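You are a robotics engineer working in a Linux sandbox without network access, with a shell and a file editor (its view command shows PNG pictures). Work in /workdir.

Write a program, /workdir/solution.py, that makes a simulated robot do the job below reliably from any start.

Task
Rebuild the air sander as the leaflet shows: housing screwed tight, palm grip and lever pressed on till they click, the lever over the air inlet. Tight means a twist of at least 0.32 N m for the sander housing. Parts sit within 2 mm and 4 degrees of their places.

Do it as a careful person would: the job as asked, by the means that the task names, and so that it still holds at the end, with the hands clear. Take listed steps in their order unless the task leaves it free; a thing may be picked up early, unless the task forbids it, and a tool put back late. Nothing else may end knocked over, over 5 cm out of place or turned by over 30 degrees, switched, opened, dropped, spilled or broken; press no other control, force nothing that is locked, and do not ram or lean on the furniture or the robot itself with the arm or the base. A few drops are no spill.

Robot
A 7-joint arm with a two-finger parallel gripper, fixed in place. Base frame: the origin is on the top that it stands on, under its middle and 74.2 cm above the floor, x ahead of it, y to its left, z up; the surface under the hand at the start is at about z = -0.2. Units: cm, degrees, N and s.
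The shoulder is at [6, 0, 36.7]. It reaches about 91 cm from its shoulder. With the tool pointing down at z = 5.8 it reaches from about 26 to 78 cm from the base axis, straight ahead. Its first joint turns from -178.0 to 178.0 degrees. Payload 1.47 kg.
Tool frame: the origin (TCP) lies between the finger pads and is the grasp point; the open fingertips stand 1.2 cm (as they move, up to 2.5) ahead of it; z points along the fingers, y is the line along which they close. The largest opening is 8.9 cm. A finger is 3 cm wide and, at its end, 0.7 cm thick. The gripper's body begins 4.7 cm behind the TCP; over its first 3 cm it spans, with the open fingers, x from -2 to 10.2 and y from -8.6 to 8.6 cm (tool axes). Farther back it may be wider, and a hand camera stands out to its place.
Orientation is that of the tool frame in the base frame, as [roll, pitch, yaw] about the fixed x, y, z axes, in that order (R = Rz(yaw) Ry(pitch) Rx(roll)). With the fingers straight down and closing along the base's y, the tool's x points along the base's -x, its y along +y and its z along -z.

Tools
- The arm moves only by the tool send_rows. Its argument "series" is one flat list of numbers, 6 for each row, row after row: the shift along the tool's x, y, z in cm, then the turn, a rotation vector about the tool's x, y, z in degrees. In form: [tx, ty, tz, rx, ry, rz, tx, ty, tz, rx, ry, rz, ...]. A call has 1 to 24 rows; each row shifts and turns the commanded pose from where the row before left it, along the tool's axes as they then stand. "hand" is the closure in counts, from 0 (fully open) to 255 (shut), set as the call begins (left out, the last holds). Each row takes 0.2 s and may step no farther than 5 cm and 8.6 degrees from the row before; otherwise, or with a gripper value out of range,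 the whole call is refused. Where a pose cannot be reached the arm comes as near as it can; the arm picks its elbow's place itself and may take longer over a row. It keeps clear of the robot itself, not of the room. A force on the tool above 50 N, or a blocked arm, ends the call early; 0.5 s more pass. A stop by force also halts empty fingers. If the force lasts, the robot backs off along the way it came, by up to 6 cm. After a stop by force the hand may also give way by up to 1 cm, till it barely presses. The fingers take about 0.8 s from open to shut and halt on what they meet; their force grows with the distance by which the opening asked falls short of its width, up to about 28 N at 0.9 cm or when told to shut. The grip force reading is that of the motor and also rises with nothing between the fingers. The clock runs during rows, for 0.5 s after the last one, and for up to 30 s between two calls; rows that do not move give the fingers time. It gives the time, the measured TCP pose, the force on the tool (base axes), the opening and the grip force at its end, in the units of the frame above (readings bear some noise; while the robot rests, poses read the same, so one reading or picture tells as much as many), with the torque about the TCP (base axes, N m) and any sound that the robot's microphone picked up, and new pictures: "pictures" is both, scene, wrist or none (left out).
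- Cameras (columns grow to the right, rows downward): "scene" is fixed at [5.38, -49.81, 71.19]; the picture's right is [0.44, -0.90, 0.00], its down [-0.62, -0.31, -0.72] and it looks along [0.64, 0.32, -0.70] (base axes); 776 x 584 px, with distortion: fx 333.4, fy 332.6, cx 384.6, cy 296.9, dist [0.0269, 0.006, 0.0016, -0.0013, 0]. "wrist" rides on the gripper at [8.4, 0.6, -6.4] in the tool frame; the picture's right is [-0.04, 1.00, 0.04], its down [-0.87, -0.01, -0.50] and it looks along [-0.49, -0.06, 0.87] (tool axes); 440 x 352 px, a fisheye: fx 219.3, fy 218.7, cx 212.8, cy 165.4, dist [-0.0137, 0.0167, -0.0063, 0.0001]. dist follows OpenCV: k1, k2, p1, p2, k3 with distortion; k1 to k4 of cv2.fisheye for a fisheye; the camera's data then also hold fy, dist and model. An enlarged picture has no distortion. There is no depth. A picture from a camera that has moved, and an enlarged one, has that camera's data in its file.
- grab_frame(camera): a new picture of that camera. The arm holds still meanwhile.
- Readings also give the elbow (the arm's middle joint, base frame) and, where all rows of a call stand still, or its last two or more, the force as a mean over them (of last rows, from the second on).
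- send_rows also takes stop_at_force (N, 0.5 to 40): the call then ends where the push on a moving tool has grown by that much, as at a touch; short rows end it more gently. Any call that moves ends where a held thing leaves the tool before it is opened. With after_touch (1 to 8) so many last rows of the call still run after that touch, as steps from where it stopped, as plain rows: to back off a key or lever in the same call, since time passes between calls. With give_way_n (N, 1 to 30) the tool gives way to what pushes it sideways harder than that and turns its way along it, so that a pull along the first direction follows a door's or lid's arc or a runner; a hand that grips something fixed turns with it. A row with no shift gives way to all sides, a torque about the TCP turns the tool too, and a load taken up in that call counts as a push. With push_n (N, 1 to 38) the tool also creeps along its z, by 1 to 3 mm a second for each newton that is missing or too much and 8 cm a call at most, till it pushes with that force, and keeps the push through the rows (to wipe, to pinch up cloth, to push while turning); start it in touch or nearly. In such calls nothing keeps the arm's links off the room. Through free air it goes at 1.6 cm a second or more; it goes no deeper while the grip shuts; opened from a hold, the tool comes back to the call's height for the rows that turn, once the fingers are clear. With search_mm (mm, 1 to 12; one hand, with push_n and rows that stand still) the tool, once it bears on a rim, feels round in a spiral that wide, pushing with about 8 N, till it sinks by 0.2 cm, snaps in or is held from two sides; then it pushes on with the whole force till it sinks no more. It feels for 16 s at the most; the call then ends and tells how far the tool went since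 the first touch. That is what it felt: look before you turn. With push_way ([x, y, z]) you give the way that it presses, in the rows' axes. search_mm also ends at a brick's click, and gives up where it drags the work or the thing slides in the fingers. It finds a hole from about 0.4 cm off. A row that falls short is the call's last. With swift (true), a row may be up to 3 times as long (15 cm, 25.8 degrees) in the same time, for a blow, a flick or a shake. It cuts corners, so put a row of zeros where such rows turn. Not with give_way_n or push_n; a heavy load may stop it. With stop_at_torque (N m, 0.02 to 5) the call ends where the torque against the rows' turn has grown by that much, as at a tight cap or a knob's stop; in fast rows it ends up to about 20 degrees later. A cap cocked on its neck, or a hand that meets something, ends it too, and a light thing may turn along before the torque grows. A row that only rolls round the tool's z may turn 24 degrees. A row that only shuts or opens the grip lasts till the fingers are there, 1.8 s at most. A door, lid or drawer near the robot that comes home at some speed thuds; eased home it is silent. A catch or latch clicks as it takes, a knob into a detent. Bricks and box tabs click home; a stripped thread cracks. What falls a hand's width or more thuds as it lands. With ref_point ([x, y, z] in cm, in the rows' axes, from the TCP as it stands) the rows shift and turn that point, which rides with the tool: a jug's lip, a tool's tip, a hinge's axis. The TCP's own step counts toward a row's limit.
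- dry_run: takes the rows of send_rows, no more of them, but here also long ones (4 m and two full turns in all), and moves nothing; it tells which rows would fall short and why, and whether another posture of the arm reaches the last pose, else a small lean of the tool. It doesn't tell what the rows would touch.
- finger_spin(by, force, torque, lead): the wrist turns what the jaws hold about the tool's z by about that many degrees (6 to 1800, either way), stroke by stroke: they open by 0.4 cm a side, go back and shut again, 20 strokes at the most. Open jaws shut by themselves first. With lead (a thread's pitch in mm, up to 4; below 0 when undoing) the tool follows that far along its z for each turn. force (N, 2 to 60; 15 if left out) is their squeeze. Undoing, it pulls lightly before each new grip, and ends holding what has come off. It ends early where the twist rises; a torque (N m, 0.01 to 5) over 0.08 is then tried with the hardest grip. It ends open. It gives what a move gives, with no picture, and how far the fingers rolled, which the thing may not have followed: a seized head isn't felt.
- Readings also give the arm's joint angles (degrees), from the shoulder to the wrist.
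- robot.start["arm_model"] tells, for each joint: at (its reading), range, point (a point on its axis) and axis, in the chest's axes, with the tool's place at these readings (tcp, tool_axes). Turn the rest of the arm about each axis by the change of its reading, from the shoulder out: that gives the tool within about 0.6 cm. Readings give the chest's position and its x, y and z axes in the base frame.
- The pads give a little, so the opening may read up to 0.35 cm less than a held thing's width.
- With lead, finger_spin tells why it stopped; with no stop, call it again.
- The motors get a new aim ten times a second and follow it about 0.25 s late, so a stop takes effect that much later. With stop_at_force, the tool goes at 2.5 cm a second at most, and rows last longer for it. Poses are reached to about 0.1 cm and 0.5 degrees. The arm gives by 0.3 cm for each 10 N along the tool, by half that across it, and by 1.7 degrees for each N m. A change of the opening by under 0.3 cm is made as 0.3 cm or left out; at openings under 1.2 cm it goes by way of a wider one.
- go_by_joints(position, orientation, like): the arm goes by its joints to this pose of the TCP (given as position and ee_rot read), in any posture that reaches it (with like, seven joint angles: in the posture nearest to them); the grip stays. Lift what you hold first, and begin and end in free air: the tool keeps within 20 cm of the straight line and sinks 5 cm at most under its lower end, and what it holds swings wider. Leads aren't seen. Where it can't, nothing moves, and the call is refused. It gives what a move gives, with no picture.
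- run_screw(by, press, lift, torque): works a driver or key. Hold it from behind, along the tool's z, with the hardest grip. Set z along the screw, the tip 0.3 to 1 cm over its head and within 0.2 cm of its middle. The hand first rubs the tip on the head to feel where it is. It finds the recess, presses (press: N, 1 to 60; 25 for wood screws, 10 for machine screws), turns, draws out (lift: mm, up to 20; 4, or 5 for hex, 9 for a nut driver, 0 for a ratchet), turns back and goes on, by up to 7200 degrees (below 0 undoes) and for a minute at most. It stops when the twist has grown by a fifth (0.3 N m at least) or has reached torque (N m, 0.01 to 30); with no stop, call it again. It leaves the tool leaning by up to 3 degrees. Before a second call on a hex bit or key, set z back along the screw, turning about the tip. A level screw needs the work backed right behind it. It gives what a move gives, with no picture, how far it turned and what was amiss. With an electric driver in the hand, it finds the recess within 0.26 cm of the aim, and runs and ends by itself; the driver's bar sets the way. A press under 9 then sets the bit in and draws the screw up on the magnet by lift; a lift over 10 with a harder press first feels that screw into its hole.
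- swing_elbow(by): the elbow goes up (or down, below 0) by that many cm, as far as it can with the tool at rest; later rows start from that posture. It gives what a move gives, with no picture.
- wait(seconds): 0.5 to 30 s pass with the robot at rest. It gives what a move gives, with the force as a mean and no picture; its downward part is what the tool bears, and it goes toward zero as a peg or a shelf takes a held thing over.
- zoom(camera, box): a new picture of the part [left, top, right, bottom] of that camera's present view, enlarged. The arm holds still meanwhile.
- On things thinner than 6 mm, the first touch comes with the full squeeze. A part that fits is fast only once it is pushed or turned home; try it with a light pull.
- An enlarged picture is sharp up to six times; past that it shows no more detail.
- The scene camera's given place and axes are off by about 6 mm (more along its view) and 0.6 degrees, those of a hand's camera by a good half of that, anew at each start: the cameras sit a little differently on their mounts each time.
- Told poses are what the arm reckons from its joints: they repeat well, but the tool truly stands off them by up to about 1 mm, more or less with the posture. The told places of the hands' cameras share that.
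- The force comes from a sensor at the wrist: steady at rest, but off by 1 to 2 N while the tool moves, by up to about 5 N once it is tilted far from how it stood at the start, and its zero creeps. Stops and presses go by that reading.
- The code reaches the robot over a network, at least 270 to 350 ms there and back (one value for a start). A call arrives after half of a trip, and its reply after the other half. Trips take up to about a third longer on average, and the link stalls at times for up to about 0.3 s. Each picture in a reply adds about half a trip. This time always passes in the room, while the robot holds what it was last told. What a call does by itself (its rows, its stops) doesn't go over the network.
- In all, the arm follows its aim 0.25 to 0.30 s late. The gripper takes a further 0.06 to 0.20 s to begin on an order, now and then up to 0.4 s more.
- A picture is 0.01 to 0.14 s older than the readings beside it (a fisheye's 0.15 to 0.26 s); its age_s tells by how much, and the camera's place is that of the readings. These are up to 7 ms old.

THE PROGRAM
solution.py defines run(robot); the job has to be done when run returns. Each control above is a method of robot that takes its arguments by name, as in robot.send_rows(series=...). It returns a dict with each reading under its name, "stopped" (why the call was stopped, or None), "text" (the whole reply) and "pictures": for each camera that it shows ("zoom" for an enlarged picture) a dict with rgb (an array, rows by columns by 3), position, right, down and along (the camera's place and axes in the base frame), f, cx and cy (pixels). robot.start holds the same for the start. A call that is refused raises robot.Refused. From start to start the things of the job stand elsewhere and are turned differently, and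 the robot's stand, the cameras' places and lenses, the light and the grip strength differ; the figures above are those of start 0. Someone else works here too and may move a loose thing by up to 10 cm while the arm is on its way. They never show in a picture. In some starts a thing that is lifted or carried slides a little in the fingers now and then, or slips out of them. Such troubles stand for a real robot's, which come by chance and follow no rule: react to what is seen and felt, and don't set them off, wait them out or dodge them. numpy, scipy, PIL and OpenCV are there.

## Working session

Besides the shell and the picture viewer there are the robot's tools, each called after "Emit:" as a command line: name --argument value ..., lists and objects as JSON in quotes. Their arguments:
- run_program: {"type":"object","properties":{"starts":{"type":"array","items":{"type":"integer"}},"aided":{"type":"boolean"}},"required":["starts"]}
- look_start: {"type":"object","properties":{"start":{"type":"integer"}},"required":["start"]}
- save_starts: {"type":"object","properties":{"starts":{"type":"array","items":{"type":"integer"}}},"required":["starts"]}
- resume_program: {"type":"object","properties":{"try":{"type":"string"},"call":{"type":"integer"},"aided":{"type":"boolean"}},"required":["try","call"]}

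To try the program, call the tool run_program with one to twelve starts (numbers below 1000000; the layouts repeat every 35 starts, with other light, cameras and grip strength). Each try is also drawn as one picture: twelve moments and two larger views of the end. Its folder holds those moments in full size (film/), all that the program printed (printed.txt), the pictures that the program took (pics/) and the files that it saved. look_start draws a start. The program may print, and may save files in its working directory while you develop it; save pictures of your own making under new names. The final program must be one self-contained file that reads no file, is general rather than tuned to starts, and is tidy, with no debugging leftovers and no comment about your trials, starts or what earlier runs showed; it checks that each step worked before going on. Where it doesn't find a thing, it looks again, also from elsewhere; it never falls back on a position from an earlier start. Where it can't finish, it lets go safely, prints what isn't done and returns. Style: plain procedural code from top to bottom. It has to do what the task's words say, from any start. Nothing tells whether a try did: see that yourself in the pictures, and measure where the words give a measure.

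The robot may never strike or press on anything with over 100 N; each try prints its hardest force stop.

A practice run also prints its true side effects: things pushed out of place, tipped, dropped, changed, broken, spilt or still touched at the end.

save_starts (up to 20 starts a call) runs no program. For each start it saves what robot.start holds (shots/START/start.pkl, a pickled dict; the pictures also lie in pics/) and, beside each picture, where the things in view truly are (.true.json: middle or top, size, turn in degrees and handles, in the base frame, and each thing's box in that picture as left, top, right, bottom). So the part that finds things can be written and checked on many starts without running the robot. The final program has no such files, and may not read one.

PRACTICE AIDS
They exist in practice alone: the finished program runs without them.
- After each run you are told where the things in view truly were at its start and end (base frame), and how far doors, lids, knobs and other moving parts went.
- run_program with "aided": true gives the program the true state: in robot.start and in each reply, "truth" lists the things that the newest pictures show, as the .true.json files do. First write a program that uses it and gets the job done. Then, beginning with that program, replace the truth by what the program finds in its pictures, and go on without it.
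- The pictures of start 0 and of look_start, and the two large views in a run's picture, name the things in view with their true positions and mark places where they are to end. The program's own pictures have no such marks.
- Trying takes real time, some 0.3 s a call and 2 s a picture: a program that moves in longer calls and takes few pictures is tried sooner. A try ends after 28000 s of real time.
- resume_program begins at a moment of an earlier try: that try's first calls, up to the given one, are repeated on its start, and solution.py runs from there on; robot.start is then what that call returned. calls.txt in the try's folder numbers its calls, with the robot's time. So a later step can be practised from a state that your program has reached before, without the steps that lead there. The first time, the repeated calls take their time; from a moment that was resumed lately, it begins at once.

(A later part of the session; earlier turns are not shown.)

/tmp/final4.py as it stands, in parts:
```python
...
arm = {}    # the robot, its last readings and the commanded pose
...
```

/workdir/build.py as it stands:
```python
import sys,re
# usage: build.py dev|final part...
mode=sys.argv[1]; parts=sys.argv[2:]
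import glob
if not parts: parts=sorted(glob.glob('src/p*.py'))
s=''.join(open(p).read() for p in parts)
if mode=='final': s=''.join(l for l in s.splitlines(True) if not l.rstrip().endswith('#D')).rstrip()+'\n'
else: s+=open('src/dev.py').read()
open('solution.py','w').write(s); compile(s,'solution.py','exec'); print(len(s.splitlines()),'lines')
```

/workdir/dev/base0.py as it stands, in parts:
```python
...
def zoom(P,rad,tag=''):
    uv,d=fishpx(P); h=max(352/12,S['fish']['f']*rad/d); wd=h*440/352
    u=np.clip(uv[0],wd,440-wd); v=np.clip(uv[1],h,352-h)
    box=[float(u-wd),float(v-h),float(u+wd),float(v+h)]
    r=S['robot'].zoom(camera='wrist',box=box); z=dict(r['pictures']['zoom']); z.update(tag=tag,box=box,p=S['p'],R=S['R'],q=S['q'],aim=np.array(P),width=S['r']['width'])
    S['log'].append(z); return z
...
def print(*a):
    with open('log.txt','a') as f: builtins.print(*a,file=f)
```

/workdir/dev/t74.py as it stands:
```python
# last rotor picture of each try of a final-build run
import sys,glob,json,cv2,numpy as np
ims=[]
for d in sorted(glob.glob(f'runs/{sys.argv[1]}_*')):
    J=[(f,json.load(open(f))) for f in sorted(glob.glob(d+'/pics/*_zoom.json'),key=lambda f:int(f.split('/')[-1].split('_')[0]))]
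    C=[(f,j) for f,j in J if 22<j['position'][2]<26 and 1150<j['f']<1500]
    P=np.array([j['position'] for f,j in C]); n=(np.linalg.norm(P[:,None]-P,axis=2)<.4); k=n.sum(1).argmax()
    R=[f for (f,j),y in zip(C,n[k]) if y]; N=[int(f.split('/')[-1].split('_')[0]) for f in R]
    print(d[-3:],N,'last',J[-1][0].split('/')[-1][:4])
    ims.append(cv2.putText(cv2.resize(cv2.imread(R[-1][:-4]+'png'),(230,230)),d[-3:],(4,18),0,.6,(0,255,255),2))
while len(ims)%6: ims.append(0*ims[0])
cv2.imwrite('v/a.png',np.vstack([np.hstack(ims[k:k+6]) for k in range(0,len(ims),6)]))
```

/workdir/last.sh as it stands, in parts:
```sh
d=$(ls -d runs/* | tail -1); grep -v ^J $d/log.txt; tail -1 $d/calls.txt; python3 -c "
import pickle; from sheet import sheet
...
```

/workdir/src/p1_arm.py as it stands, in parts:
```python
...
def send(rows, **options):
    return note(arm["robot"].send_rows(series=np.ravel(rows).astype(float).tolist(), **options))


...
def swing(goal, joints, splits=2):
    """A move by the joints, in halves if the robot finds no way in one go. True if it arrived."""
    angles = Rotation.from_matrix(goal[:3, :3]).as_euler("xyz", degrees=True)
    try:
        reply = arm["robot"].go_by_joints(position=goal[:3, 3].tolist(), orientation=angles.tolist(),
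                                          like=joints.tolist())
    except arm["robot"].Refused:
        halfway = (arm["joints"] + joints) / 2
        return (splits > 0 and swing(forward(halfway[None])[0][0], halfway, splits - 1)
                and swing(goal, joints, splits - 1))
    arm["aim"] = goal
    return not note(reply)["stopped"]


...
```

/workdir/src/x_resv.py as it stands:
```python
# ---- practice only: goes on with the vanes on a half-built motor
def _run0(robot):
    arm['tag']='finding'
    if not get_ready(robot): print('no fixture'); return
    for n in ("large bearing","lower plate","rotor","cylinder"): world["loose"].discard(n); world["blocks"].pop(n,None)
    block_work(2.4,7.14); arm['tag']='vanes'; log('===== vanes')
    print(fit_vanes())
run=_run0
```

Emit:
resume_program --try "067_start473" --call 591 --aided true

```text
start 473: the program crashed; ended at 1015 s after 0 calls; force stops 0; side effects: none; picture: runs/069_start473/film.png
truly, at the start (base frame, cm): large bearing middle [54.4, 16.7, -0.3], turned 142.0 degrees; lower end plate middle [30.4, 40.8, 0.1], turned 43.0 degrees; slotted rotor middle [51.5, 27.2, 0.3], turned 135.0 degrees; motor cylinder middle [26.6, 53.2, 0.3], turned 53.0 degrees; rotor vane middle [17.4, 23.1, 0.7], turned 7.0 degrees; rotor vane middle [17.0, 26.2, 0.7], turned 7.0 degrees; rotor vane middle [16.7, 29.2, 0.7], turned 7.0 degrees; rotor vane middle [16.3, 32.2, 0.7], turned 7.0 degrees; rotor vane middle [16.0, 35.3, 0.7], turned 3.0 degrees; upper end plate middle [34.4, 10.1, -0.1], turned 109.0 degrees; small bearing middle [52.0, 39.4, -0.3], turned 97.0 degrees; sander housing middle [49.8, 61.6, 1.5], turned 42.0 degrees; palm grip middle [40.1, 48.5, -0.1],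 turned 18.0 degrees; throttle lever middle [59.9, 51.2, -0.2], turned 54.0 degrees
truly, at the end (base frame, cm): lower end plate middle [42.0, 38.5, 4.6], turned -12.0 degrees; slotted rotor middle [42.0, 38.5, 6.1], turned 157.0 degrees; motor cylinder middle [42.0, 38.6, 6.1], turned 42.0 degrees; rotor vane middle [17.3, 23.1, 0.7], turned 7.0 degrees; rotor vane middle [17.0, 26.1, 0.7], turned 7.0 degrees; rotor vane middle [19.0, 33.2, -0.6], turned 174.0 degrees; upper end plate middle [34.4, 10.1, -0.1], turned 109.0 degrees; small bearing middle [52.0, 39.4, -0.3], turned 97.0 degrees; sander housing middle [49.8, 61.6, 1.5], turned 42.0 degrees; palm grip middle [40.1, 48.5, -0.1], turned 18.0 degrees; throttle lever middle [59.9, 51.2, -0.2], turned 54.0 degrees; vane holder middle [16.6, 29.2, -0.2], turned 97.0 degrees; leaflet middle [12.0, 60.5, 11.7], turned 43.0 degrees
Traceback (most recent call last):
  File "solution.py", line 1928, in run
    try: _run(_Spy(robot))
         ~~~~^^^^^^^^^^^^^
  File "solution.py", line 1878, in _run0
    if not get_ready(robot): print('no fixture'); return
           ~~~~~~~~~^^^^^^^
  File "solution.py", line 1814, in get_ready
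    arm["lens"] = as_view(start["pictures"]["wrist"])
                          ~~~~~~~~~~~~~~~~~^^^^^^^^^
KeyError: 'wrist'
```

```bash
cd /workdir && for d in runs/068_* runs/069_*; do echo $d; grep "EV\|move vane\|insert\|'hand': 255\|^fine" $d/log.txt | sed -E "s/^#[0-9]+ [0-9.]+ send \[[^,]*, [^,]*, ([0-9.]*)\].* w ([0-9.]*).*/z\1 w\2/; s/move vane cost/mv/; s/opening/o/" | tr '\n' ';' | cut -c1-1500; echo; done
```

```text
runs/068_start469

runs/069_start473
```

```bash
cd /workdir && python3 - <<'E'
s=open('src/x_resv.py').read()
s=s.replace("    arm['tag']='finding'\n","""    arm['tag']='finding'
    r=robot.r; w=r.wait(seconds=1); robot.start=dict(robot.start); robot.start.update({k:v for k,v in w.items() if k!='arm_model'})
    robot.start['pictures']={c:r.grab_frame(camera=c)['pictures'][c] for c in('wrist','scene')}
""")
open('src/x_resv.py','w').write(s)
E
python3 build.py dev src/p*.py src/x_resv.py
```

```text
1933 lines
```

Emit:
resume_program --try "067_start469" --call 484 --aided true

```text
start 469: the program ran to its end; ended at 1865 s after 499 calls; force stops 1, the hardest at 50 N; side effects: none; picture: runs/070_start469/film.png
truly, at the start (base frame, cm): large bearing middle [52.1, 46.9, 0.2], turned 91.0 degrees; lower end plate middle [13.2, 42.5, 0.6], turned -179.0 degrees; slotted rotor middle [28.2, 56.9, 0.7], turned -141.0 degrees; motor cylinder middle [44.7, 54.6, 0.7], turned -79.0 degrees; rotor vane middle [13.9, 23.0, 1.1], turned -23.0 degrees; rotor vane middle [15.0, 25.5, 1.1], turned -23.0 degrees; rotor vane middle [16.1, 28.1, 1.1], turned -25.0 degrees; rotor vane middle [17.2, 30.7, 1.1], turned -30.0 degrees; rotor vane middle [18.3, 33.3, 1.1], turned 161.0 degrees; upper end plate middle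 [52.1, 67.6, 0.4], turned -164.0 degrees; small bearing middle [25.6, 15.8, 0.2], turned -45.0 degrees; sander housing middle [41.2, 23.9, 1.8], turned -142.0 degrees; palm grip middle [20.1, 11.1, 0.4], turned 56.0 degrees; throttle lever middle [50.0, 38.5, 0.3], turned 107.0 degrees
truly, at the end (base frame, cm): lower end plate middle [33.3, 43.5, 4.7], turned 154.0 degrees; slotted rotor middle [33.3, 43.5, 6.0], turned -121.0 degrees; motor cylinder middle [33.3, 43.5, 6.1], turned -78.0 degrees; rotor vane middle [34.4, 43.9, 6.0], turned 23.0 degrees; rotor vane middle [33.2, 44.7, 6.0], turned 92.0 degrees; rotor vane middle [32.7, 42.6, 6.0], turned -121.0 degrees; rotor vane middle [32.2, 43.8, 6.0], turned 167.0 degrees; rotor vane middle [34.0, 42.7, 6.0], turned 129.0 degrees; upper end plate middle [52.1, 67.6, 0.4], turned -164.0 degrees; small bearing middle [25.6, 15.8, 0.2], turned -45.0 degrees; sander housing middle [41.2, 23.9, 1.8], turned -142.0 degrees; palm grip middle [20.1, 11.1, 0.4], turned 56.0 degrees; throttle lever middle [50.0, 38.5, 0.3], turned 107.0 degrees; vane holder middle [15.0, 35.1, 0.3], turned 40.0 degrees; leaflet middle [9.0, 67.9, 13.7], turned 47.0 degrees
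True
```

Emit:
resume_program --try "067_start473" --call 591 --aided true

```text
start 473: the program ran to its end; ended at 2380 s after 733 calls; force stops 0; side effects: none; picture: runs/071_start473/film.png
truly, at the start (base frame, cm): large bearing middle [54.4, 16.7, -0.3], turned 142.0 degrees; lower end plate middle [30.4, 40.8, 0.1], turned 43.0 degrees; slotted rotor middle [51.5, 27.2, 0.3], turned 135.0 degrees; motor cylinder middle [26.6, 53.2, 0.3], turned 53.0 degrees; rotor vane middle [17.4, 23.1, 0.7], turned 7.0 degrees; rotor vane middle [17.0, 26.2, 0.7], turned 7.0 degrees; rotor vane middle [16.7, 29.2, 0.7], turned 7.0 degrees; rotor vane middle [16.3, 32.2, 0.7], turned 7.0 degrees; rotor vane middle [16.0, 35.3, 0.7], turned 3.0 degrees; upper end plate middle [34.4, 10.1, -0.1], turned 109.0 degrees; small bearing middle [52.0, 39.4, -0.3], turned 97.0 degrees; sander housing middle [49.8, 61.6, 1.5], turned 42.0 degrees; palm grip middle [40.1, 48.5, -0.1], turned 18.0 degrees; throttle lever middle [59.9, 51.2, -0.2], turned 54.0 degrees
truly, at the end (base frame, cm): lower end plate middle [42.0, 38.5, 4.6], turned -12.0 degrees; slotted rotor middle [41.9, 38.5, 6.1], turned 157.0 degrees; motor cylinder middle [41.9, 38.5, 6.1], turned 42.0 degrees; rotor vane middle [43.1, 38.7, 6.1], turned -168.0 degrees; rotor vane middle [42.5, 37.4, 6.1], turned 121.0 degrees; rotor vane middle [41.1, 37.6, 6.1], turned 49.0 degrees; rotor vane middle [42.0, 39.7, 6.1], turned 82.0 degrees; rotor vane middle [40.8, 38.9, 6.1], turned 157.0 degrees; upper end plate middle [34.4, 10.1, -0.1], turned 109.0 degrees; small bearing middle [52.0, 39.4, -0.3], turned 97.0 degrees; sander housing middle [49.8, 61.6, 1.5], turned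 42.0 degrees; palm grip middle [40.1, 48.5, -0.1], turned 18.0 degrees; throttle lever middle [59.9, 51.2, -0.2], turned 54.0 degrees; vane holder middle [23.9, 38.5, -0.2], turned 119.0 degrees; leaflet middle [12.0, 60.5, 11.7], turned 43.0 degrees
True
```

```bash
cd /workdir && for d in runs/070_* runs/071_*; do echo $d; grep "EV\|move vane\|insert\|'hand': 255\|^fine" $d/log.txt | sed -E "s/^#[0-9]+ [0-9.]+ send \[[^,]*, [^,]*, ([0-9.]*)\].* w ([0-9.]*).*/z\1 w\2/; s/move vane cost/mv/; s/opening/o/" | tr '\n' ';' | cut -c1-1500; echo; done
```

```text
runs/070_start469
fine [-0.063  0.296  0.023 -0.212 -0.008 33.288 43.456 -0.156  1.003] 0.668;z14.55 w0.000;EV s;EV s;EV s;EV s;mv 4.499 o 3.398;z2.64 w0.000;EV nogrip;mv 4.501 o 3.398;z2.62 w0.000;EV nogrip;mv 4.501 o 3.398;z2.61 w0.000;EV nogrip;mv 30.748 o 4.391;z2.47 w0.000;EV nogrip;EV tip;z2.34 w0.790;mv 4.497 o 3.398;z2.33 w0.790;EV lost;EV tip;z2.31 w0.790;z3.35 w0.290;insert vane 6.035 (0, 0);EV s;EV s;EV s;z3.32 w0.290;insert vane 6.079 (0, 0);

runs/071_start473
fine [ 0.23  -0.193  0.103  0.244 -0.202 41.918 38.494 -0.807  1.096] 0.643;z14.51 w0.000;EV s;EV s;EV s;EV s;mv 119.785 o 4.557;z2.36 w0.000;EV nogrip;mv 113.214 o 4.557;z2.06 w0.000;EV nogrip;mv 111.782 o 4.557;z2.14 w0.000;EV nogrip;mv 113.220 o 4.557;z2.16 w0.000;EV nogrip;z3.07 w0.310;insert vane 6.247 (0, 0);EV s;EV s;EV s;EV s;mv 119.780 o 4.557;z2.3 w0.000;EV nogrip;mv 113.218 o 4.557;z2.09 w0.000;EV nogrip;mv 111.780 o 4.557;z2.12 w0.000;EV nogrip;mv 113.219 o 4.557;z2.13 w0.000;EV nogrip;z2.35 w4.480;mv 1.014 o 3.472;z2.03 w0.000;EV nogrip;mv 1.004 o 3.472;z2.01 w0.000;EV nogrip;mv 8.005 o 3.472;z2.01 w0.000;EV nogrip;mv 5.494 o 4.557;z1.82 w1.960;EV high;EV lost;EV tip;z1.87 w0.870;z2.98 w0.310;insert vane 6.055 (0, 0);z3.31 w0.310;insert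 vane 6.024 (0, 0);
```

```bash
cd /workdir; grep "^touch" runs/071_start473/log.txt; grep -B4 -A8 "move vane cost 1.014\|move vane cost 5.494" runs/071_start473/log.txt | grep -v "^travel\|pic" | cut -c1-135;  grep -A8 "move vane cost 113.214" runs/071_start473/log.txt | cut -c1-135 | tail -4
```

```text
touch 0.188 [-0.2  0.6 -0.2]
fit vane 0.930 0.928 87.845 -0.165 TRUE err [-0.2  0.1 -0.1] yaw -0 tilt 90
fit vane 0.714 0.786 86.254 -0.443 TRUE err [-0.1  0.2  0.1] yaw 7 tilt 90
fit vane 0.655 0.444 20.468 -0.539 TRUE err [0.9 2.3 4.7] yaw -83 tilt 90
move vane cost 1.014 opening 3.472
#529 2036.0 send [20.22, 35.65, 21.01] F [0.3, 0.7, -0.6] Tz 0.050 w 3.530 {'hand': 155} 
#530 2037.9 go_b [18.96, 33.23, 6.41] F [0.3, 0.7, -0.4] Tz 0.060 w 3.530 [ 68  17   0 151   0  12 -20] 
#531 2038.9 send [18.97, 33.18, 5.42] F [0.5, 0.6, -1.2] Tz 0.060 w 3.530  
#532 2041.7 send [19.04, 33.19, 1.92] F [0.3, 0.6, -0.4] Tz 0.060 w 3.530 {'stop_at_force': 4} 
#533 2043.7 send [19.02, 33.2, 2.03] F [0.2, -0.7, 4.3] Tz 0.060 w 0.000 {'hand': 255} 
EV nogrip
#534 2044.7 send [19.06, 33.21, 5.01] F [0.5, 0.3, -1.0] Tz 0.060 w 0.000  stopped in row 3: the held thing left the tool; the commande
--
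fit vane 0.879 0.931 88.326 -0.173 TRUE err [-0.  -0.  -0.2] yaw -1 tilt 90
fit vane 0.711 0.781 86.185 -0.423 TRUE err [0.1 0.1 0.4] yaw 7 tilt 90
fit vane 0.661 0.437 17.541 -0.425 TRUE err [1.  2.7 5.9] yaw -86 tilt 90
move vane cost 5.494 opening 4.557
#605 2160.6 send [20.31, 35.7, 21.02] F [0.2, 0.5, -0.8] Tz 0.060 w 4.510 {'hand': 124} 
#606 2163.8 go_b [19.09, 33.22, 6.41] F [0.3, 0.6, -0.7] Tz 0.070 w 4.510 [  66   17    2  151   -4   12 -107] 
#607 2164.8 send [19.12, 33.14, 5.52] F [0.1, 0.6, -0.7] Tz 0.070 w 4.510  
#608 2168.0 send [19.11, 33.17, 1.66] F [0.0, 0.3, -0.1] Tz 0.070 w 4.510 {'stop_at_force': 4} stopped in row 12: TOUCH
#609 2169.0 send [19.09, 33.16, 1.74] F [0.1, 0.5, -0.8] Tz 0.070 w 4.510  
#610 2171.0 send [19.11, 33.19, 1.82] F [0.2, 0.6, 1.7] Tz 0.060 w 1.960 {'hand': 255} 
#611 2172.4 send [19.07, 33.16, 3.01] F [0.3, 0.3, -0.8] Tz 0.070 w 1.960  
#201 1406.0 send [20.28, 33.03, 5.85] F [0.2, 0.4, -0.3] Tz 0.010 w 4.590  
#202 1408.8 send [20.35, 33.08, 2.05] F [-0.3, 0.3, -0.3] Tz 0.020 w 4.590 {'stop_at_force': 4} 
#203 1411.0 send [20.33, 33.04, 2.06] F [-0.5, -0.4, 2.5] Tz 0.010 w 0.000 {'hand': 255} 
EV nogrip
```

```bash
cd /workdir && python3 build.py final && awk 'length>110' solution.py; grep -c "#D\|truth" solution.py; cp solution.py /tmp/final5.py; rm -rf /tmp/src_ctx10d; cp -r src /tmp/src_ctx10d; diff /tmp/final4.py solution.py
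```

```text
1831 lines
0
1323c1323
<     """Kinds of grasp for moving a part as it lies, the surest first.
---
>     """Kinds of grasp for moving a part as it lies: the surest first, and another after every third miss.
1327a1328,1329
>     kinds = pinches(name, pose)
>     first = arm["misses"] // 3 % max(1, len(kinds))
1330c1332
<         for (point, width, headings, depth), spare in product(pinches(name, pose), (2.6, 1.2, 0.5)):
---
>         for (point, width, headings, depth), spare in product(kinds[first:] + kinds[:first], (2.6, 1.2, 0.5)):
```

Emit:
run_program --starts '[478,479,480,481,482,483,484,485,486,487,488,489]'

```text
start 478: the program ran to its end; ended at 1211 s after 734 calls; force stops 0; side effects: none; picture: runs/072_start478/film.png
truly, at the start (base frame, cm): large bearing middle [35.0, 31.1, 0.0], turned 139.0 degrees; lower end plate middle [67.5, 24.7, 0.3], turned 117.0 degrees; slotted rotor middle [50.2, 20.2, 0.5], turned 68.0 degrees; motor cylinder middle [20.7, 43.2, 0.5], turned 88.0 degrees; upper end plate middle [46.9, 35.9, 0.2], turned -43.0 degrees; small bearing middle [53.9, 36.3, 0.0], turned -70.0 degrees; sander housing middle [65.2, 5.7, 1.7], turned 118.0 degrees; palm grip middle [58.3, 16.1, 0.2], turned 100.0 degrees; throttle lever middle [73.3, 18.2, 0.1], turned 18.0 degrees; vane holder middle [30.5, 37.8, 0.1], turned 1.0 degrees; tool oil bottle middle [-5.7, 65.5, 10.2], turned -26.0 degrees
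truly, at the end (base frame, cm): sander housing middle [49.8, 28.8, 6.9], turned 124.0 degrees; palm grip middle [50.7, 27.4, 9.5], turned 117.0 degrees; throttle lever middle [49.8, 28.7, 10.7], turned 123.0 degrees; vane holder middle [30.4, 37.7, 0.1], turned 1.0 degrees
The sander is rebuilt.

start 479: the program ran to its end; ended at 1345 s after 815 calls; force stops 0; side effects: none; picture: runs/072_start479/film.png
truly, at the start (base frame, cm): large bearing middle [56.7, 13.5, -0.4], turned -89.0 degrees; lower end plate middle [65.6, 16.8, -0.1], turned 112.0 degrees; slotted rotor middle [46.9, 11.3, 0.1], turned -50.0 degrees; motor cylinder middle [62.7, 56.2, 0.1], turned 38.0 degrees; upper end plate middle [59.3, 32.0, -0.2], turned 85.0 degrees; small bearing middle [54.0, 20.2, -0.4], turned 172.0 degrees; sander housing middle [41.7, 36.8, 1.2], turned -3.0 degrees; palm grip middle [25.7, 1.5, -0.2], turned -118.0 degrees; throttle lever middle [54.6, 49.1, -0.4], turned 41.0 degrees; leaflet middle [27.3, 49.8, 12.1], turned 40.0 degrees; vane holder middle [29.5, 16.6, -0.3], turned 42.0 degrees; tool oil bottle middle [-17.9, 25.6, 10.7], turned -13.0 degrees
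truly, at the end (base frame, cm): sander housing middle [48.7, 27.8, 6.4], turned 146.0 degrees; palm grip middle [50.1, 26.9, 9.1], turned -93.0 degrees; throttle lever middle [48.8, 27.7, 10.2], turned 146.0 degrees; vane holder middle [29.5, 16.5, -0.3], turned 42.0 degrees; leaflet middle [27.3, 49.8, 12.1], turned 40.0 degrees
The sander is rebuilt.

start 480: the program ran to its end; ended at 1242 s after 748 calls; force stops 1, the hardest at 50 N; side effects: none; picture: runs/072_start480/film.png
truly, at the start (base frame, cm): large bearing middle [38.4, -13.1, -0.3], turned 62.0 degrees; lower end plate middle [61.6, -14.5, 0.0], turned -109.0 degrees; slotted rotor middle [32.5, 4.2, 0.2], turned 118.0 degrees; motor cylinder middle [24.2, 9.0, 0.2], turned -136.0 degrees; rotor vane middle [32.9, 15.7, 0.5], turned -66.0 degrees; rotor vane middle [35.5, 16.8, 0.5], turned -69.0 degrees; rotor vane middle [38.1, 17.9, 0.5], turned -66.0 degrees; upper end plate middle [55.7, 13.4, -0.1], turned 170.0 degrees; small bearing middle [51.2, 11.0, -0.3], turned -85.0 degrees; sander housing middle [82.1, 12.9, 1.3], turned -34.0 degrees; palm grip middle [53.0, -8.3, -0.1], turned -78.0 degrees; throttle lever middle [71.2, 0.3, -0.3], turned 37.0 degrees
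truly, at the end (base frame, cm): sander housing middle [55.0, 5.2, 6.5], turned 153.0 degrees; palm grip middle [56.5, 4.5, 9.1], turned -59.0 degrees; throttle lever middle [55.1, 5.1, 10.3], turned 153.0 degrees; vane holder middle [38.1, 18.0, -0.2], turned 24.0 degrees
The sander is rebuilt.

start 481: the program ran to its end; ended at 1245 s after 724 calls; force stops 0; side effects: none; picture: runs/072_start481/film.png
truly, at the start (base frame, cm): large bearing middle [60.4, -16.2, -0.2], turned -129.0 degrees; lower end plate middle [63.2, -4.2, 0.1], turned -157.0 degrees; slotted rotor middle [70.5, -26.2, 0.3], turned -18.0 degrees; motor cylinder middle [48.0, 3.3, 0.3], turned 8.0 degrees; upper end plate middle [55.1, -22.9, 0.0], turned 132.0 degrees; small bearing middle [36.1, -3.6, -0.2], turned 144.0 degrees; sander housing middle [20.7, 1.4, 1.5], turned -56.0 degrees; palm grip middle [66.3, 20.8, 0.0], turned 85.0 degrees; throttle lever middle [30.6, -16.1, -0.1], turned 172.0 degrees; vane holder middle [70.4, -11.7, -0.1], turned -180.0 degrees
truly, at the end (base frame, cm): sander housing middle [49.0, -8.9, 6.8], turned 129.0 degrees; palm grip middle [50.1, -10.2, 9.4], turned 54.0 degrees; throttle lever middle [49.1, -9.0, 10.6], turned 129.0 degrees; leaflet middle [42.7, -41.8, 11.9], turned -172.0 degrees
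The sander is rebuilt.

start 482: the program ran to its end; ended at 1238 s after 719 calls; force stops 0; side effects: none; picture: runs/072_start482/film.png
truly, at the start (base frame, cm): large bearing middle [26.4, 43.6, 0.2], turned 45.0 degrees; lower end plate middle [47.3, 20.6, 0.5], turned -90.0 degrees; slotted rotor middle [24.5, 19.4, 0.7], turned -168.0 degrees; motor cylinder middle [18.4, 44.5, 0.7], turned -68.0 degrees; upper end plate middle [37.5, 7.6, 0.4], turned 32.0 degrees; small bearing middle [34.0, 43.2, 0.2], turned -54.0 degrees; sander housing middle [39.5, 34.8, 1.9], turned -177.0 degrees; palm grip middle [49.1, 48.5, 0.4], turned 13.0 degrees; throttle lever middle [21.5, 8.6, 0.3], turned -101.0 degrees; leaflet middle [67.5, 26.0, 13.2], turned -95.0 degrees; vane holder middle [42.6, 50.5, 0.3], turned -107.0 degrees
truly, at the end (base frame, cm): sander housing middle [30.5, 29.2, 7.1], turned -14.0 degrees; palm grip middle [28.9, 29.6, 9.7], turned 55.0 degrees; throttle lever middle [30.4, 29.2, 10.9], turned -14.0 degrees
The sander is rebuilt.

start 483: the program ran to its end; ended at 1343 s after 790 calls; force stops 1, the hardest at 50 N; side effects: none; picture: runs/072_start483/film.png
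truly, at the start (base frame, cm): large bearing middle [39.0, 42.0, -0.2], turned -29.0 degrees; lower end plate middle [25.1, 13.1, 0.1], turned 144.0 degrees; slotted rotor middle [57.7, 13.5, 0.3], turned -140.0 degrees; motor cylinder middle [27.2, 39.9, 0.3], turned 126.0 degrees; upper end plate middle [32.4, 6.3, 0.0], turned 14.0 degrees; small bearing middle [51.8, 22.4, -0.2], turned -35.0 degrees; sander housing middle [59.2, 41.0, 1.5], turned 73.0 degrees; palm grip middle [76.9, 12.8, 0.0], turned 58.0 degrees; throttle lever middle [68.4, 28.4, -0.2], turned -26.0 degrees; vane holder middle [14.2, 33.4, -0.1], turned 5.0 degrees; tool oil bottle middle [-8.6, 63.2, 9.5], turned -22.0 degrees; leaflet middle [39.0, 63.8, 13.2], turned 2.0 degrees
truly, at the end (base frame, cm): sander housing middle [40.6, 23.8, 6.8], turned -72.0 degrees; palm grip middle [40.1, 25.4, 9.5], turned 85.0 degrees; throttle lever middle [40.6, 24.0, 10.7], turned -72.0 degrees; vane holder middle [14.2, 33.4, -0.1], turned 5.0 degrees
The sander is rebuilt.

start 484: the program ran to its end; ended at 1452 s after 822 calls; force stops 0; side effects: none; picture: runs/072_start484/film.png
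truly, at the start (base frame, cm): large bearing middle [64.9, 40.7, -0.2], turned 109.0 degrees; lower end plate middle [59.3, 36.5, 0.1], turned 168.0 degrees; slotted rotor middle [56.6, 23.3, 0.3], turned -55.0 degrees; motor cylinder middle [11.7, 26.1, 0.3], turned -78.0 degrees; upper end plate middle [48.8, 11.1, 0.0], turned 44.0 degrees; small bearing middle [50.7, 31.9, -0.2], turned -47.0 degrees; sander housing middle [29.9, 49.8, 1.5], turned 5.0 degrees; palm grip middle [39.3, 41.0, 0.0], turned -126.0 degrees; throttle lever middle [64.4, 47.9, -0.1], turned 36.0 degrees
truly, at the end (base frame, cm): sander housing middle [40.2, 34.1, 7.0], turned 107.0 degrees; palm grip middle [40.7, 32.5, 9.7], turned -163.0 degrees; throttle lever middle [40.2, 34.0, 10.9], turned 107.0 degrees; vane holder middle [27.6, 32.7, -0.1], turned 51.0 degrees
The sander is rebuilt.

start 485: the program ran to its end; ended at 1303 s after 729 calls; force stops 1, the hardest at 50 N; side effects: none; picture: runs/072_start485/film.png
truly, at the start (base frame, cm): large bearing middle [24.0, -25.9, 0.4], turned 2.0 degrees; lower end plate middle [29.2, -65.7, 0.7], turned 72.0 degrees; slotted rotor middle [18.6, -45.5, 0.9], turned -71.0 degrees; motor cylinder middle [31.5, -17.3, 0.9], turned 43.0 degrees; rotor vane middle [50.6, -54.7, 1.2], turned 73.0 degrees; rotor vane middle [47.9, -53.8, 1.2], turned -107.0 degrees; upper end plate middle [56.9, -35.1, 0.6], turned -115.0 degrees; small bearing middle [12.9, -44.0, 0.4], turned 26.0 degrees; sander housing middle [1.4, -34.3, 2.0], turned 152.0 degrees; palm grip middle [47.0, -28.4, 0.6], turned 162.0 degrees; throttle lever middle [-7.1, -28.9, 0.5], turned 152.0 degrees; vane holder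 middle [45.2, -53.0, 0.5], turned 163.0 degrees; leaflet middle [5.0, -70.1, 13.2], turned 146.0 degrees
truly, at the end (base frame, cm): sander housing middle [23.0, -39.6, 7.2], turned -90.0 degrees; palm grip middle [23.0, -37.9, 9.8], turned 129.0 degrees; throttle lever middle [23.0, -39.4, 10.9], turned -91.0 degrees
The sander is rebuilt.

start 486: the program ran to its end; ended at 1550 s after 874 calls; force stops 1, the hardest at 50 N; side effects: none; picture: runs/072_start486/film.png
truly, at the start (base frame, cm): large bearing middle [43.2, -18.1, 0.1], turned 3.0 degrees; lower end plate middle [66.7, 35.3, 0.5], turned -88.0 degrees; slotted rotor middle [28.8, 13.5, 0.6], turned -142.0 degrees; motor cylinder middle [65.3, -1.3, 0.7], turned 31.0 degrees; upper end plate middle [45.4, 6.8, 0.3], turned 47.0 degrees; small bearing middle [87.1, 7.3, 0.1], turned 114.0 degrees; sander housing middle [21.2, 3.9, 1.8], turned 179.0 degrees; palm grip middle [54.9, 28.5, 0.3], turned -153.0 degrees; throttle lever middle [51.7, -6.3, 0.2], turned -109.0 degrees; leaflet middle [75.3, -15.0, 12.0], turned -153.0 degrees; vane holder middle [75.9, 15.2, 0.2], turned -157.0 degrees
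truly, at the end (base frame, cm): sander housing middle [57.0, 13.9, 7.0], turned 45.0 degrees; palm grip middle [55.8, 12.7, 9.6], turned -173.0 degrees; throttle lever middle [56.9, 13.8, 10.7], turned 45.0 degrees
The sander is rebuilt.

start 487: the program ran to its end; ended at 1468 s after 836 calls; force stops 0; side effects: none; picture: runs/072_start487/film.png
truly, at the start (base frame, cm): large bearing middle [52.0, 17.3, 0.3], turned -34.0 degrees; lower end plate middle [38.2, 9.0, 0.6], turned -82.0 degrees; slotted rotor middle [30.9, 4.0, 0.8], turned 31.0 degrees; motor cylinder middle [32.8, 20.1, 0.8], turned -59.0 degrees; rotor vane middle [18.8, 8.9, 1.2], turned 164.0 degrees; rotor vane middle [19.4, 11.8, 1.2], turned -11.0 degrees; upper end plate middle [47.0, 36.9, 0.5], turned -33.0 degrees; small bearing middle [59.8, 22.8, 0.3], turned 118.0 degrees; sander housing middle [28.7, 35.4, 2.0], turned -124.0 degrees; palm grip middle [41.0, 54.7, 0.5], turned 91.0 degrees; throttle lever middle [44.7, 47.1, 0.4], turned 45.0 degrees
truly, at the end (base frame, cm): sander housing middle [40.7, 27.3, 7.5], turned -95.0 degrees; palm grip middle [40.9, 29.0, 10.3], turned 74.0 degrees; throttle lever middle [40.7, 27.4, 11.5], turned -95.0 degrees; vane holder middle [22.2, 15.8, 0.4], turned 84.0 degrees
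The sander is rebuilt.

start 488: the program ran to its end; ended at 1379 s after 792 calls; force stops 0; side effects: none; picture: runs/072_start488/film.png
truly, at the start (base frame, cm): large bearing middle [15.4, 43.5, 0.3], turned -40.0 degrees; lower end plate middle [54.1, 17.9, 0.7], turned 158.0 degrees; slotted rotor middle [31.7, 1.9, 0.8], turned 7.0 degrees; motor cylinder middle [49.7, 58.2, 0.9], turned -83.0 degrees; rotor vane middle [11.9, 27.0, 1.2], turned -71.0 degrees; rotor vane middle [14.7, 28.0, 1.2], turned -73.0 degrees; rotor vane middle [17.5, 28.9, 1.2], turned -71.0 degrees; rotor vane middle [20.3, 29.9, 1.2], turned -71.0 degrees; rotor vane middle [23.1, 30.9, 1.2], turned -73.0 degrees; upper end plate middle [32.3, 57.3, 0.5], turned 89.0 degrees; small bearing middle [39.1, 27.9, 0.3], turned -129.0 degrees; sander housing middle [64.0, 46.8, 2.0], turned -85.0 degrees; palm grip middle [28.0, 18.4, 0.5], turned -55.0 degrees; throttle lever middle [58.4, 54.0, 0.4], turned 49.0 degrees; vane holder middle [17.5, 28.9, 0.4], turned 19.0 degrees
truly, at the end (base frame, cm): sander housing middle [39.9, 35.7, 7.5], turned -43.0 degrees; palm grip middle [38.7, 36.9, 10.2], turned -52.0 degrees; throttle lever middle [39.8, 35.8, 11.4], turned -43.0 degrees; vane holder middle [17.5, 28.9, 0.4], turned 19.0 degrees
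The sander is rebuilt.

start 489: the program ran to its end; ended at 1342 s after 780 calls; force stops 0; side effects: none; picture: runs/072_start489/film.png
truly, at the start (base frame, cm): large bearing middle [32.5, -45.9, 0.3], turned -95.0 degrees; lower end plate middle [47.6, -50.4, 0.6], turned 24.0 degrees; slotted rotor middle [56.7, -23.7, 0.8], turned -167.0 degrees; motor cylinder middle [3.3, -30.3, 0.8], turned 165.0 degrees; rotor vane middle [63.9, -43.2, 1.2], turned 74.0 degrees; rotor vane middle [61.2, -42.2, 1.2], turned 70.0 degrees; rotor vane middle [58.5, -41.3, 1.2], turned 70.0 degrees; rotor vane middle [55.8, -40.3, 1.2], turned 70.0 degrees; upper end plate middle [37.9, -25.4, 0.5], turned -52.0 degrees; small bearing middle [48.5, -22.5, 0.3], turned -23.0 degrees; sander housing middle [26.6, -34.0, 1.9], turned -81.0 degrees; palm grip middle [61.0, -16.5, 0.5], turned -162.0 degrees; throttle lever middle [30.3, -19.9, 0.3], turned 179.0 degrees
truly, at the end (base frame, cm): sander housing middle [41.4, -36.2, 7.2], turned -76.0 degrees; palm grip middle [41.0, -34.6, 9.9], turned 164.0 degrees; throttle lever middle [41.4, -36.1, 11.1], turned -76.0 degrees; vane holder middle [58.6, -41.3, 0.4], turned 160.0 degrees
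The sander is rebuilt.
```

```bash
cd /workdir && python3 dev/t74.py 072 && cp v/a.png v/b.png && ls runs/072_start478/film | tr '\n' ' ' && python3 - <<'E'
import cv2,numpy as np,glob,re
ims=[]
for d in sorted(glob.glob('runs/072_*')):
    f=cv2.imread(d+'/film.png')[600:1000,54:586]
    hsv=cv2.cvtColor(f,cv2.COLOR_BGR2HSV); m=(f[...,0]>200)&(f[...,2]>200)&(f[...,1]<70)
    k=cv2.blur(m.astype('f'),(25,25)); y,x=np.unravel_index(k.argmax(),k.shape)
    F=sorted(glob.glob(d+'/film/*'))[-1]; big=cv2.imread(F); s=big.shape[1]/532
    c=cv2.getRectSubPix(big,(100,100),(x*s,y*s+8))
    ims.append(cv2.putText(cv2.resize(c,(230,230),interpolation=cv2.INTER_CUBIC),d[-3:],(4,18),0,.6,(0,255,255),2))
    seq=''.join({'go_by_joints':'g','send_rows':'s','wait':'w','zoom':'Z','grab_frame':'Z'}[l.split()[3]] for l in open(d+'/calls.txt') if len(l.split())>3 and l.split()[0].isdigit())
    print(d[-3:],[(m.start()+1,seq[max(0,m.start()-6):m.start()+4]) for m in re.finditer('w(?!Z)',seq)][1:],len(seq))
cv2.imwrite('v/a.png',np.vstack([cv2.imread('v/b.png')]+[np.hstack(ims[k:k+6]) for k in (0,6)]))
E
```

```text
478 [294, 327, 360, 393, 428, 464] last 768_
479 [334, 367, 402, 435, 471, 497, 532] last 877_
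480 [337, 370, 404, 437, 473, 507] last 785_
481 [290, 325, 359, 394, 428, 464] last 761_
482 [283, 317, 351, 387, 421, 456] last 755_
483 [313, 348, 384, 418, 453, 489] last 826_
484 [349, 382, 416, 450, 485, 520] last 863_
485 [301, 335, 369, 403, 436, 472] last 768_
486 [320, 356, 389, 424, 452, 486, 522] last 937_
487 [287, 321, 348, 382, 415, 449, 485] last 899_
488 [321, 355, 389, 424, 460, 496, 509] last 831_
489 [298, 334, 369, 402, 438, 466, 501] last 840_
00_0s.png 01_34s.png 02_84s.png 03_131s.png 04_185s.png 05_291s.png 06_400s.png 07_619s.png 08_723s.png 09_849s.png 10_1057s.png 11_1211s.png 478 [(686, 'sssssswssg')] 734
479 [(740, 'sssssswssg')] 815
480 [(150, 'wZsssswssg')] 748
481 [(680, 'sssssswssg')] 724
482 [] 719
483 [(742, 'sssssswssg')] 790
484 [(753, 'sssssswssg')] 822
485 [(676, 'ssssggwsgg')] 723
486 [(195, 'ssssggwsgw')] 874
487 [] 835
488 [] 792
489 [(533, 'sssssswssg'), (701, 'sssssswssg')] 780
```

View /workdir/v/a.png

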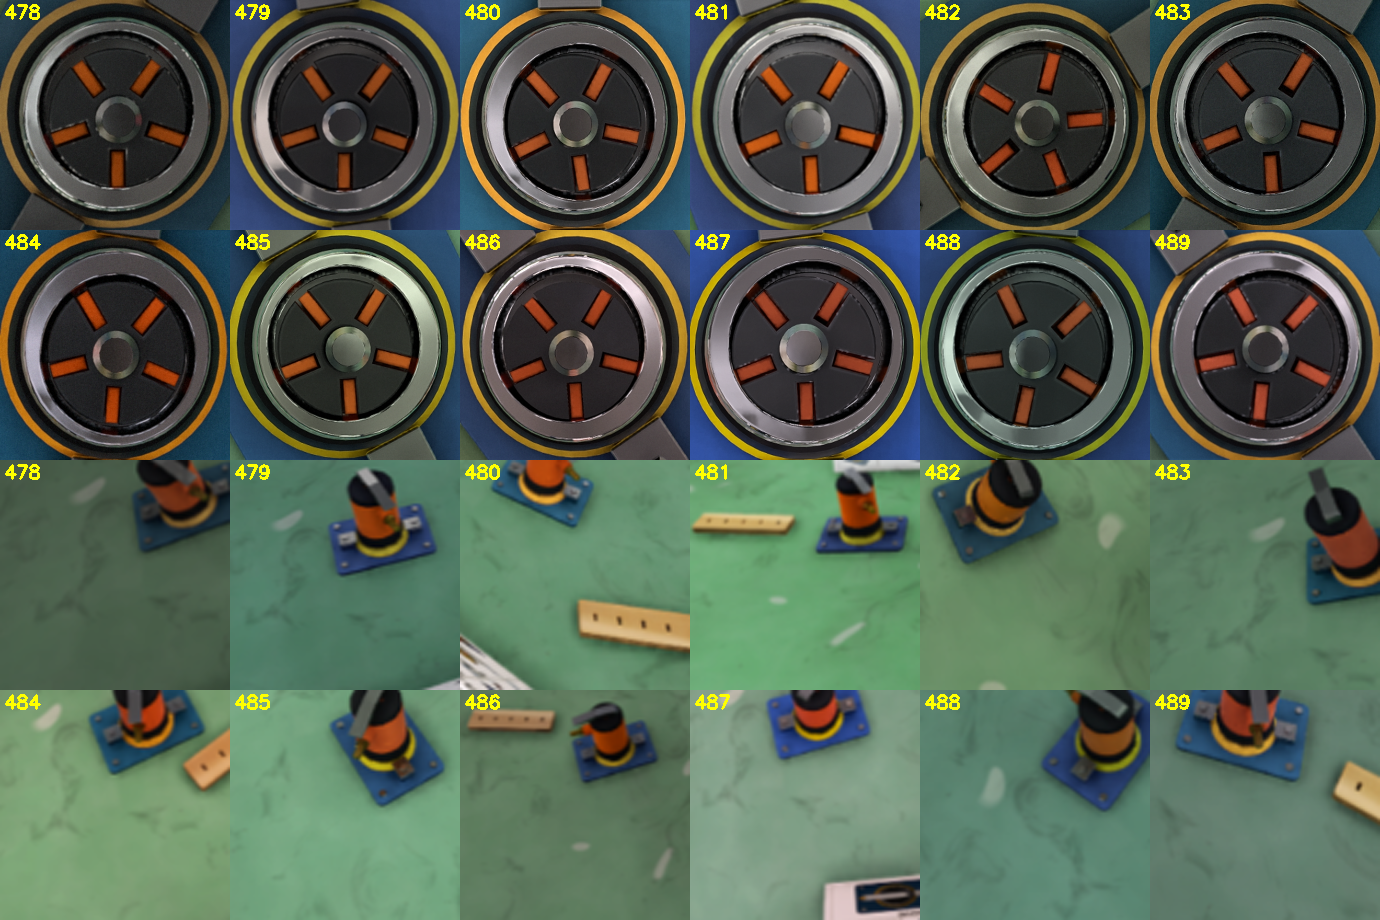

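```bash
cd /workdir && cmp solution.py runs/072_start478/solution.py && echo same && python3 - <<'E'
import cv2,numpy as np,glob
rows=[]
for s,call in ((480,150),(485,676),(486,195)):
    d=f'runs/072_start{s}'
    C=[l.split()[3] for l in open(d+'/calls.txt') if len(l.split())>3 and l.split()[0].isdigit()]
    n=C[:call].count('zoom'); F=sorted(glob.glob(d+'/pics/*zoom.png'),key=lambda f:int(f.split('/')[-1].split('_')[0]))
    rows.append(np.hstack([cv2.putText(cv2.resize(cv2.imread(f),(150,150)),f'{s} '+f.split('/')[-1][:3],(4,14),0,.45,(0,255,255),1) for f in F[n-3:n+5]]))
cv2.imwrite('v/a.png',np.vstack(rows))
E
```

```text
same
```

View /workdir/v/a.png

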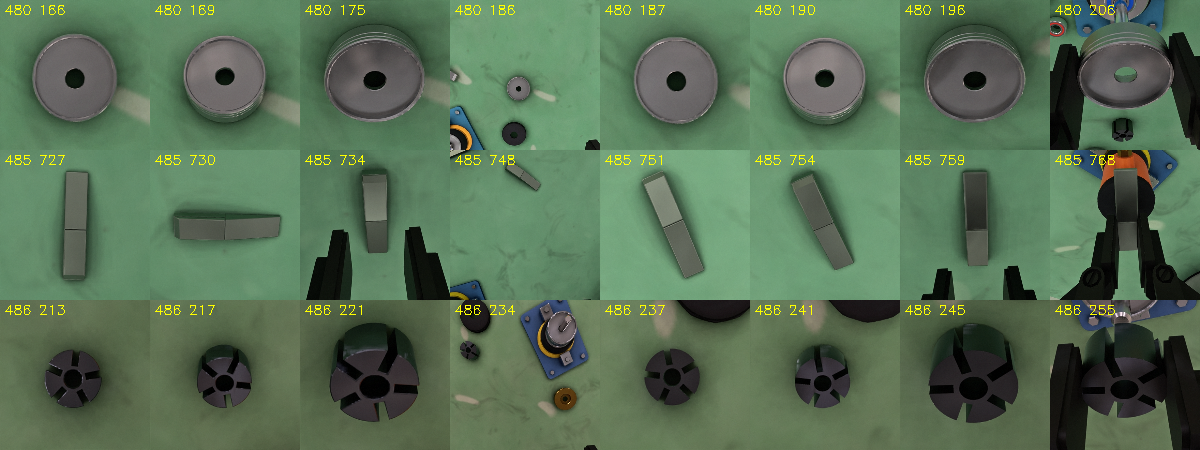

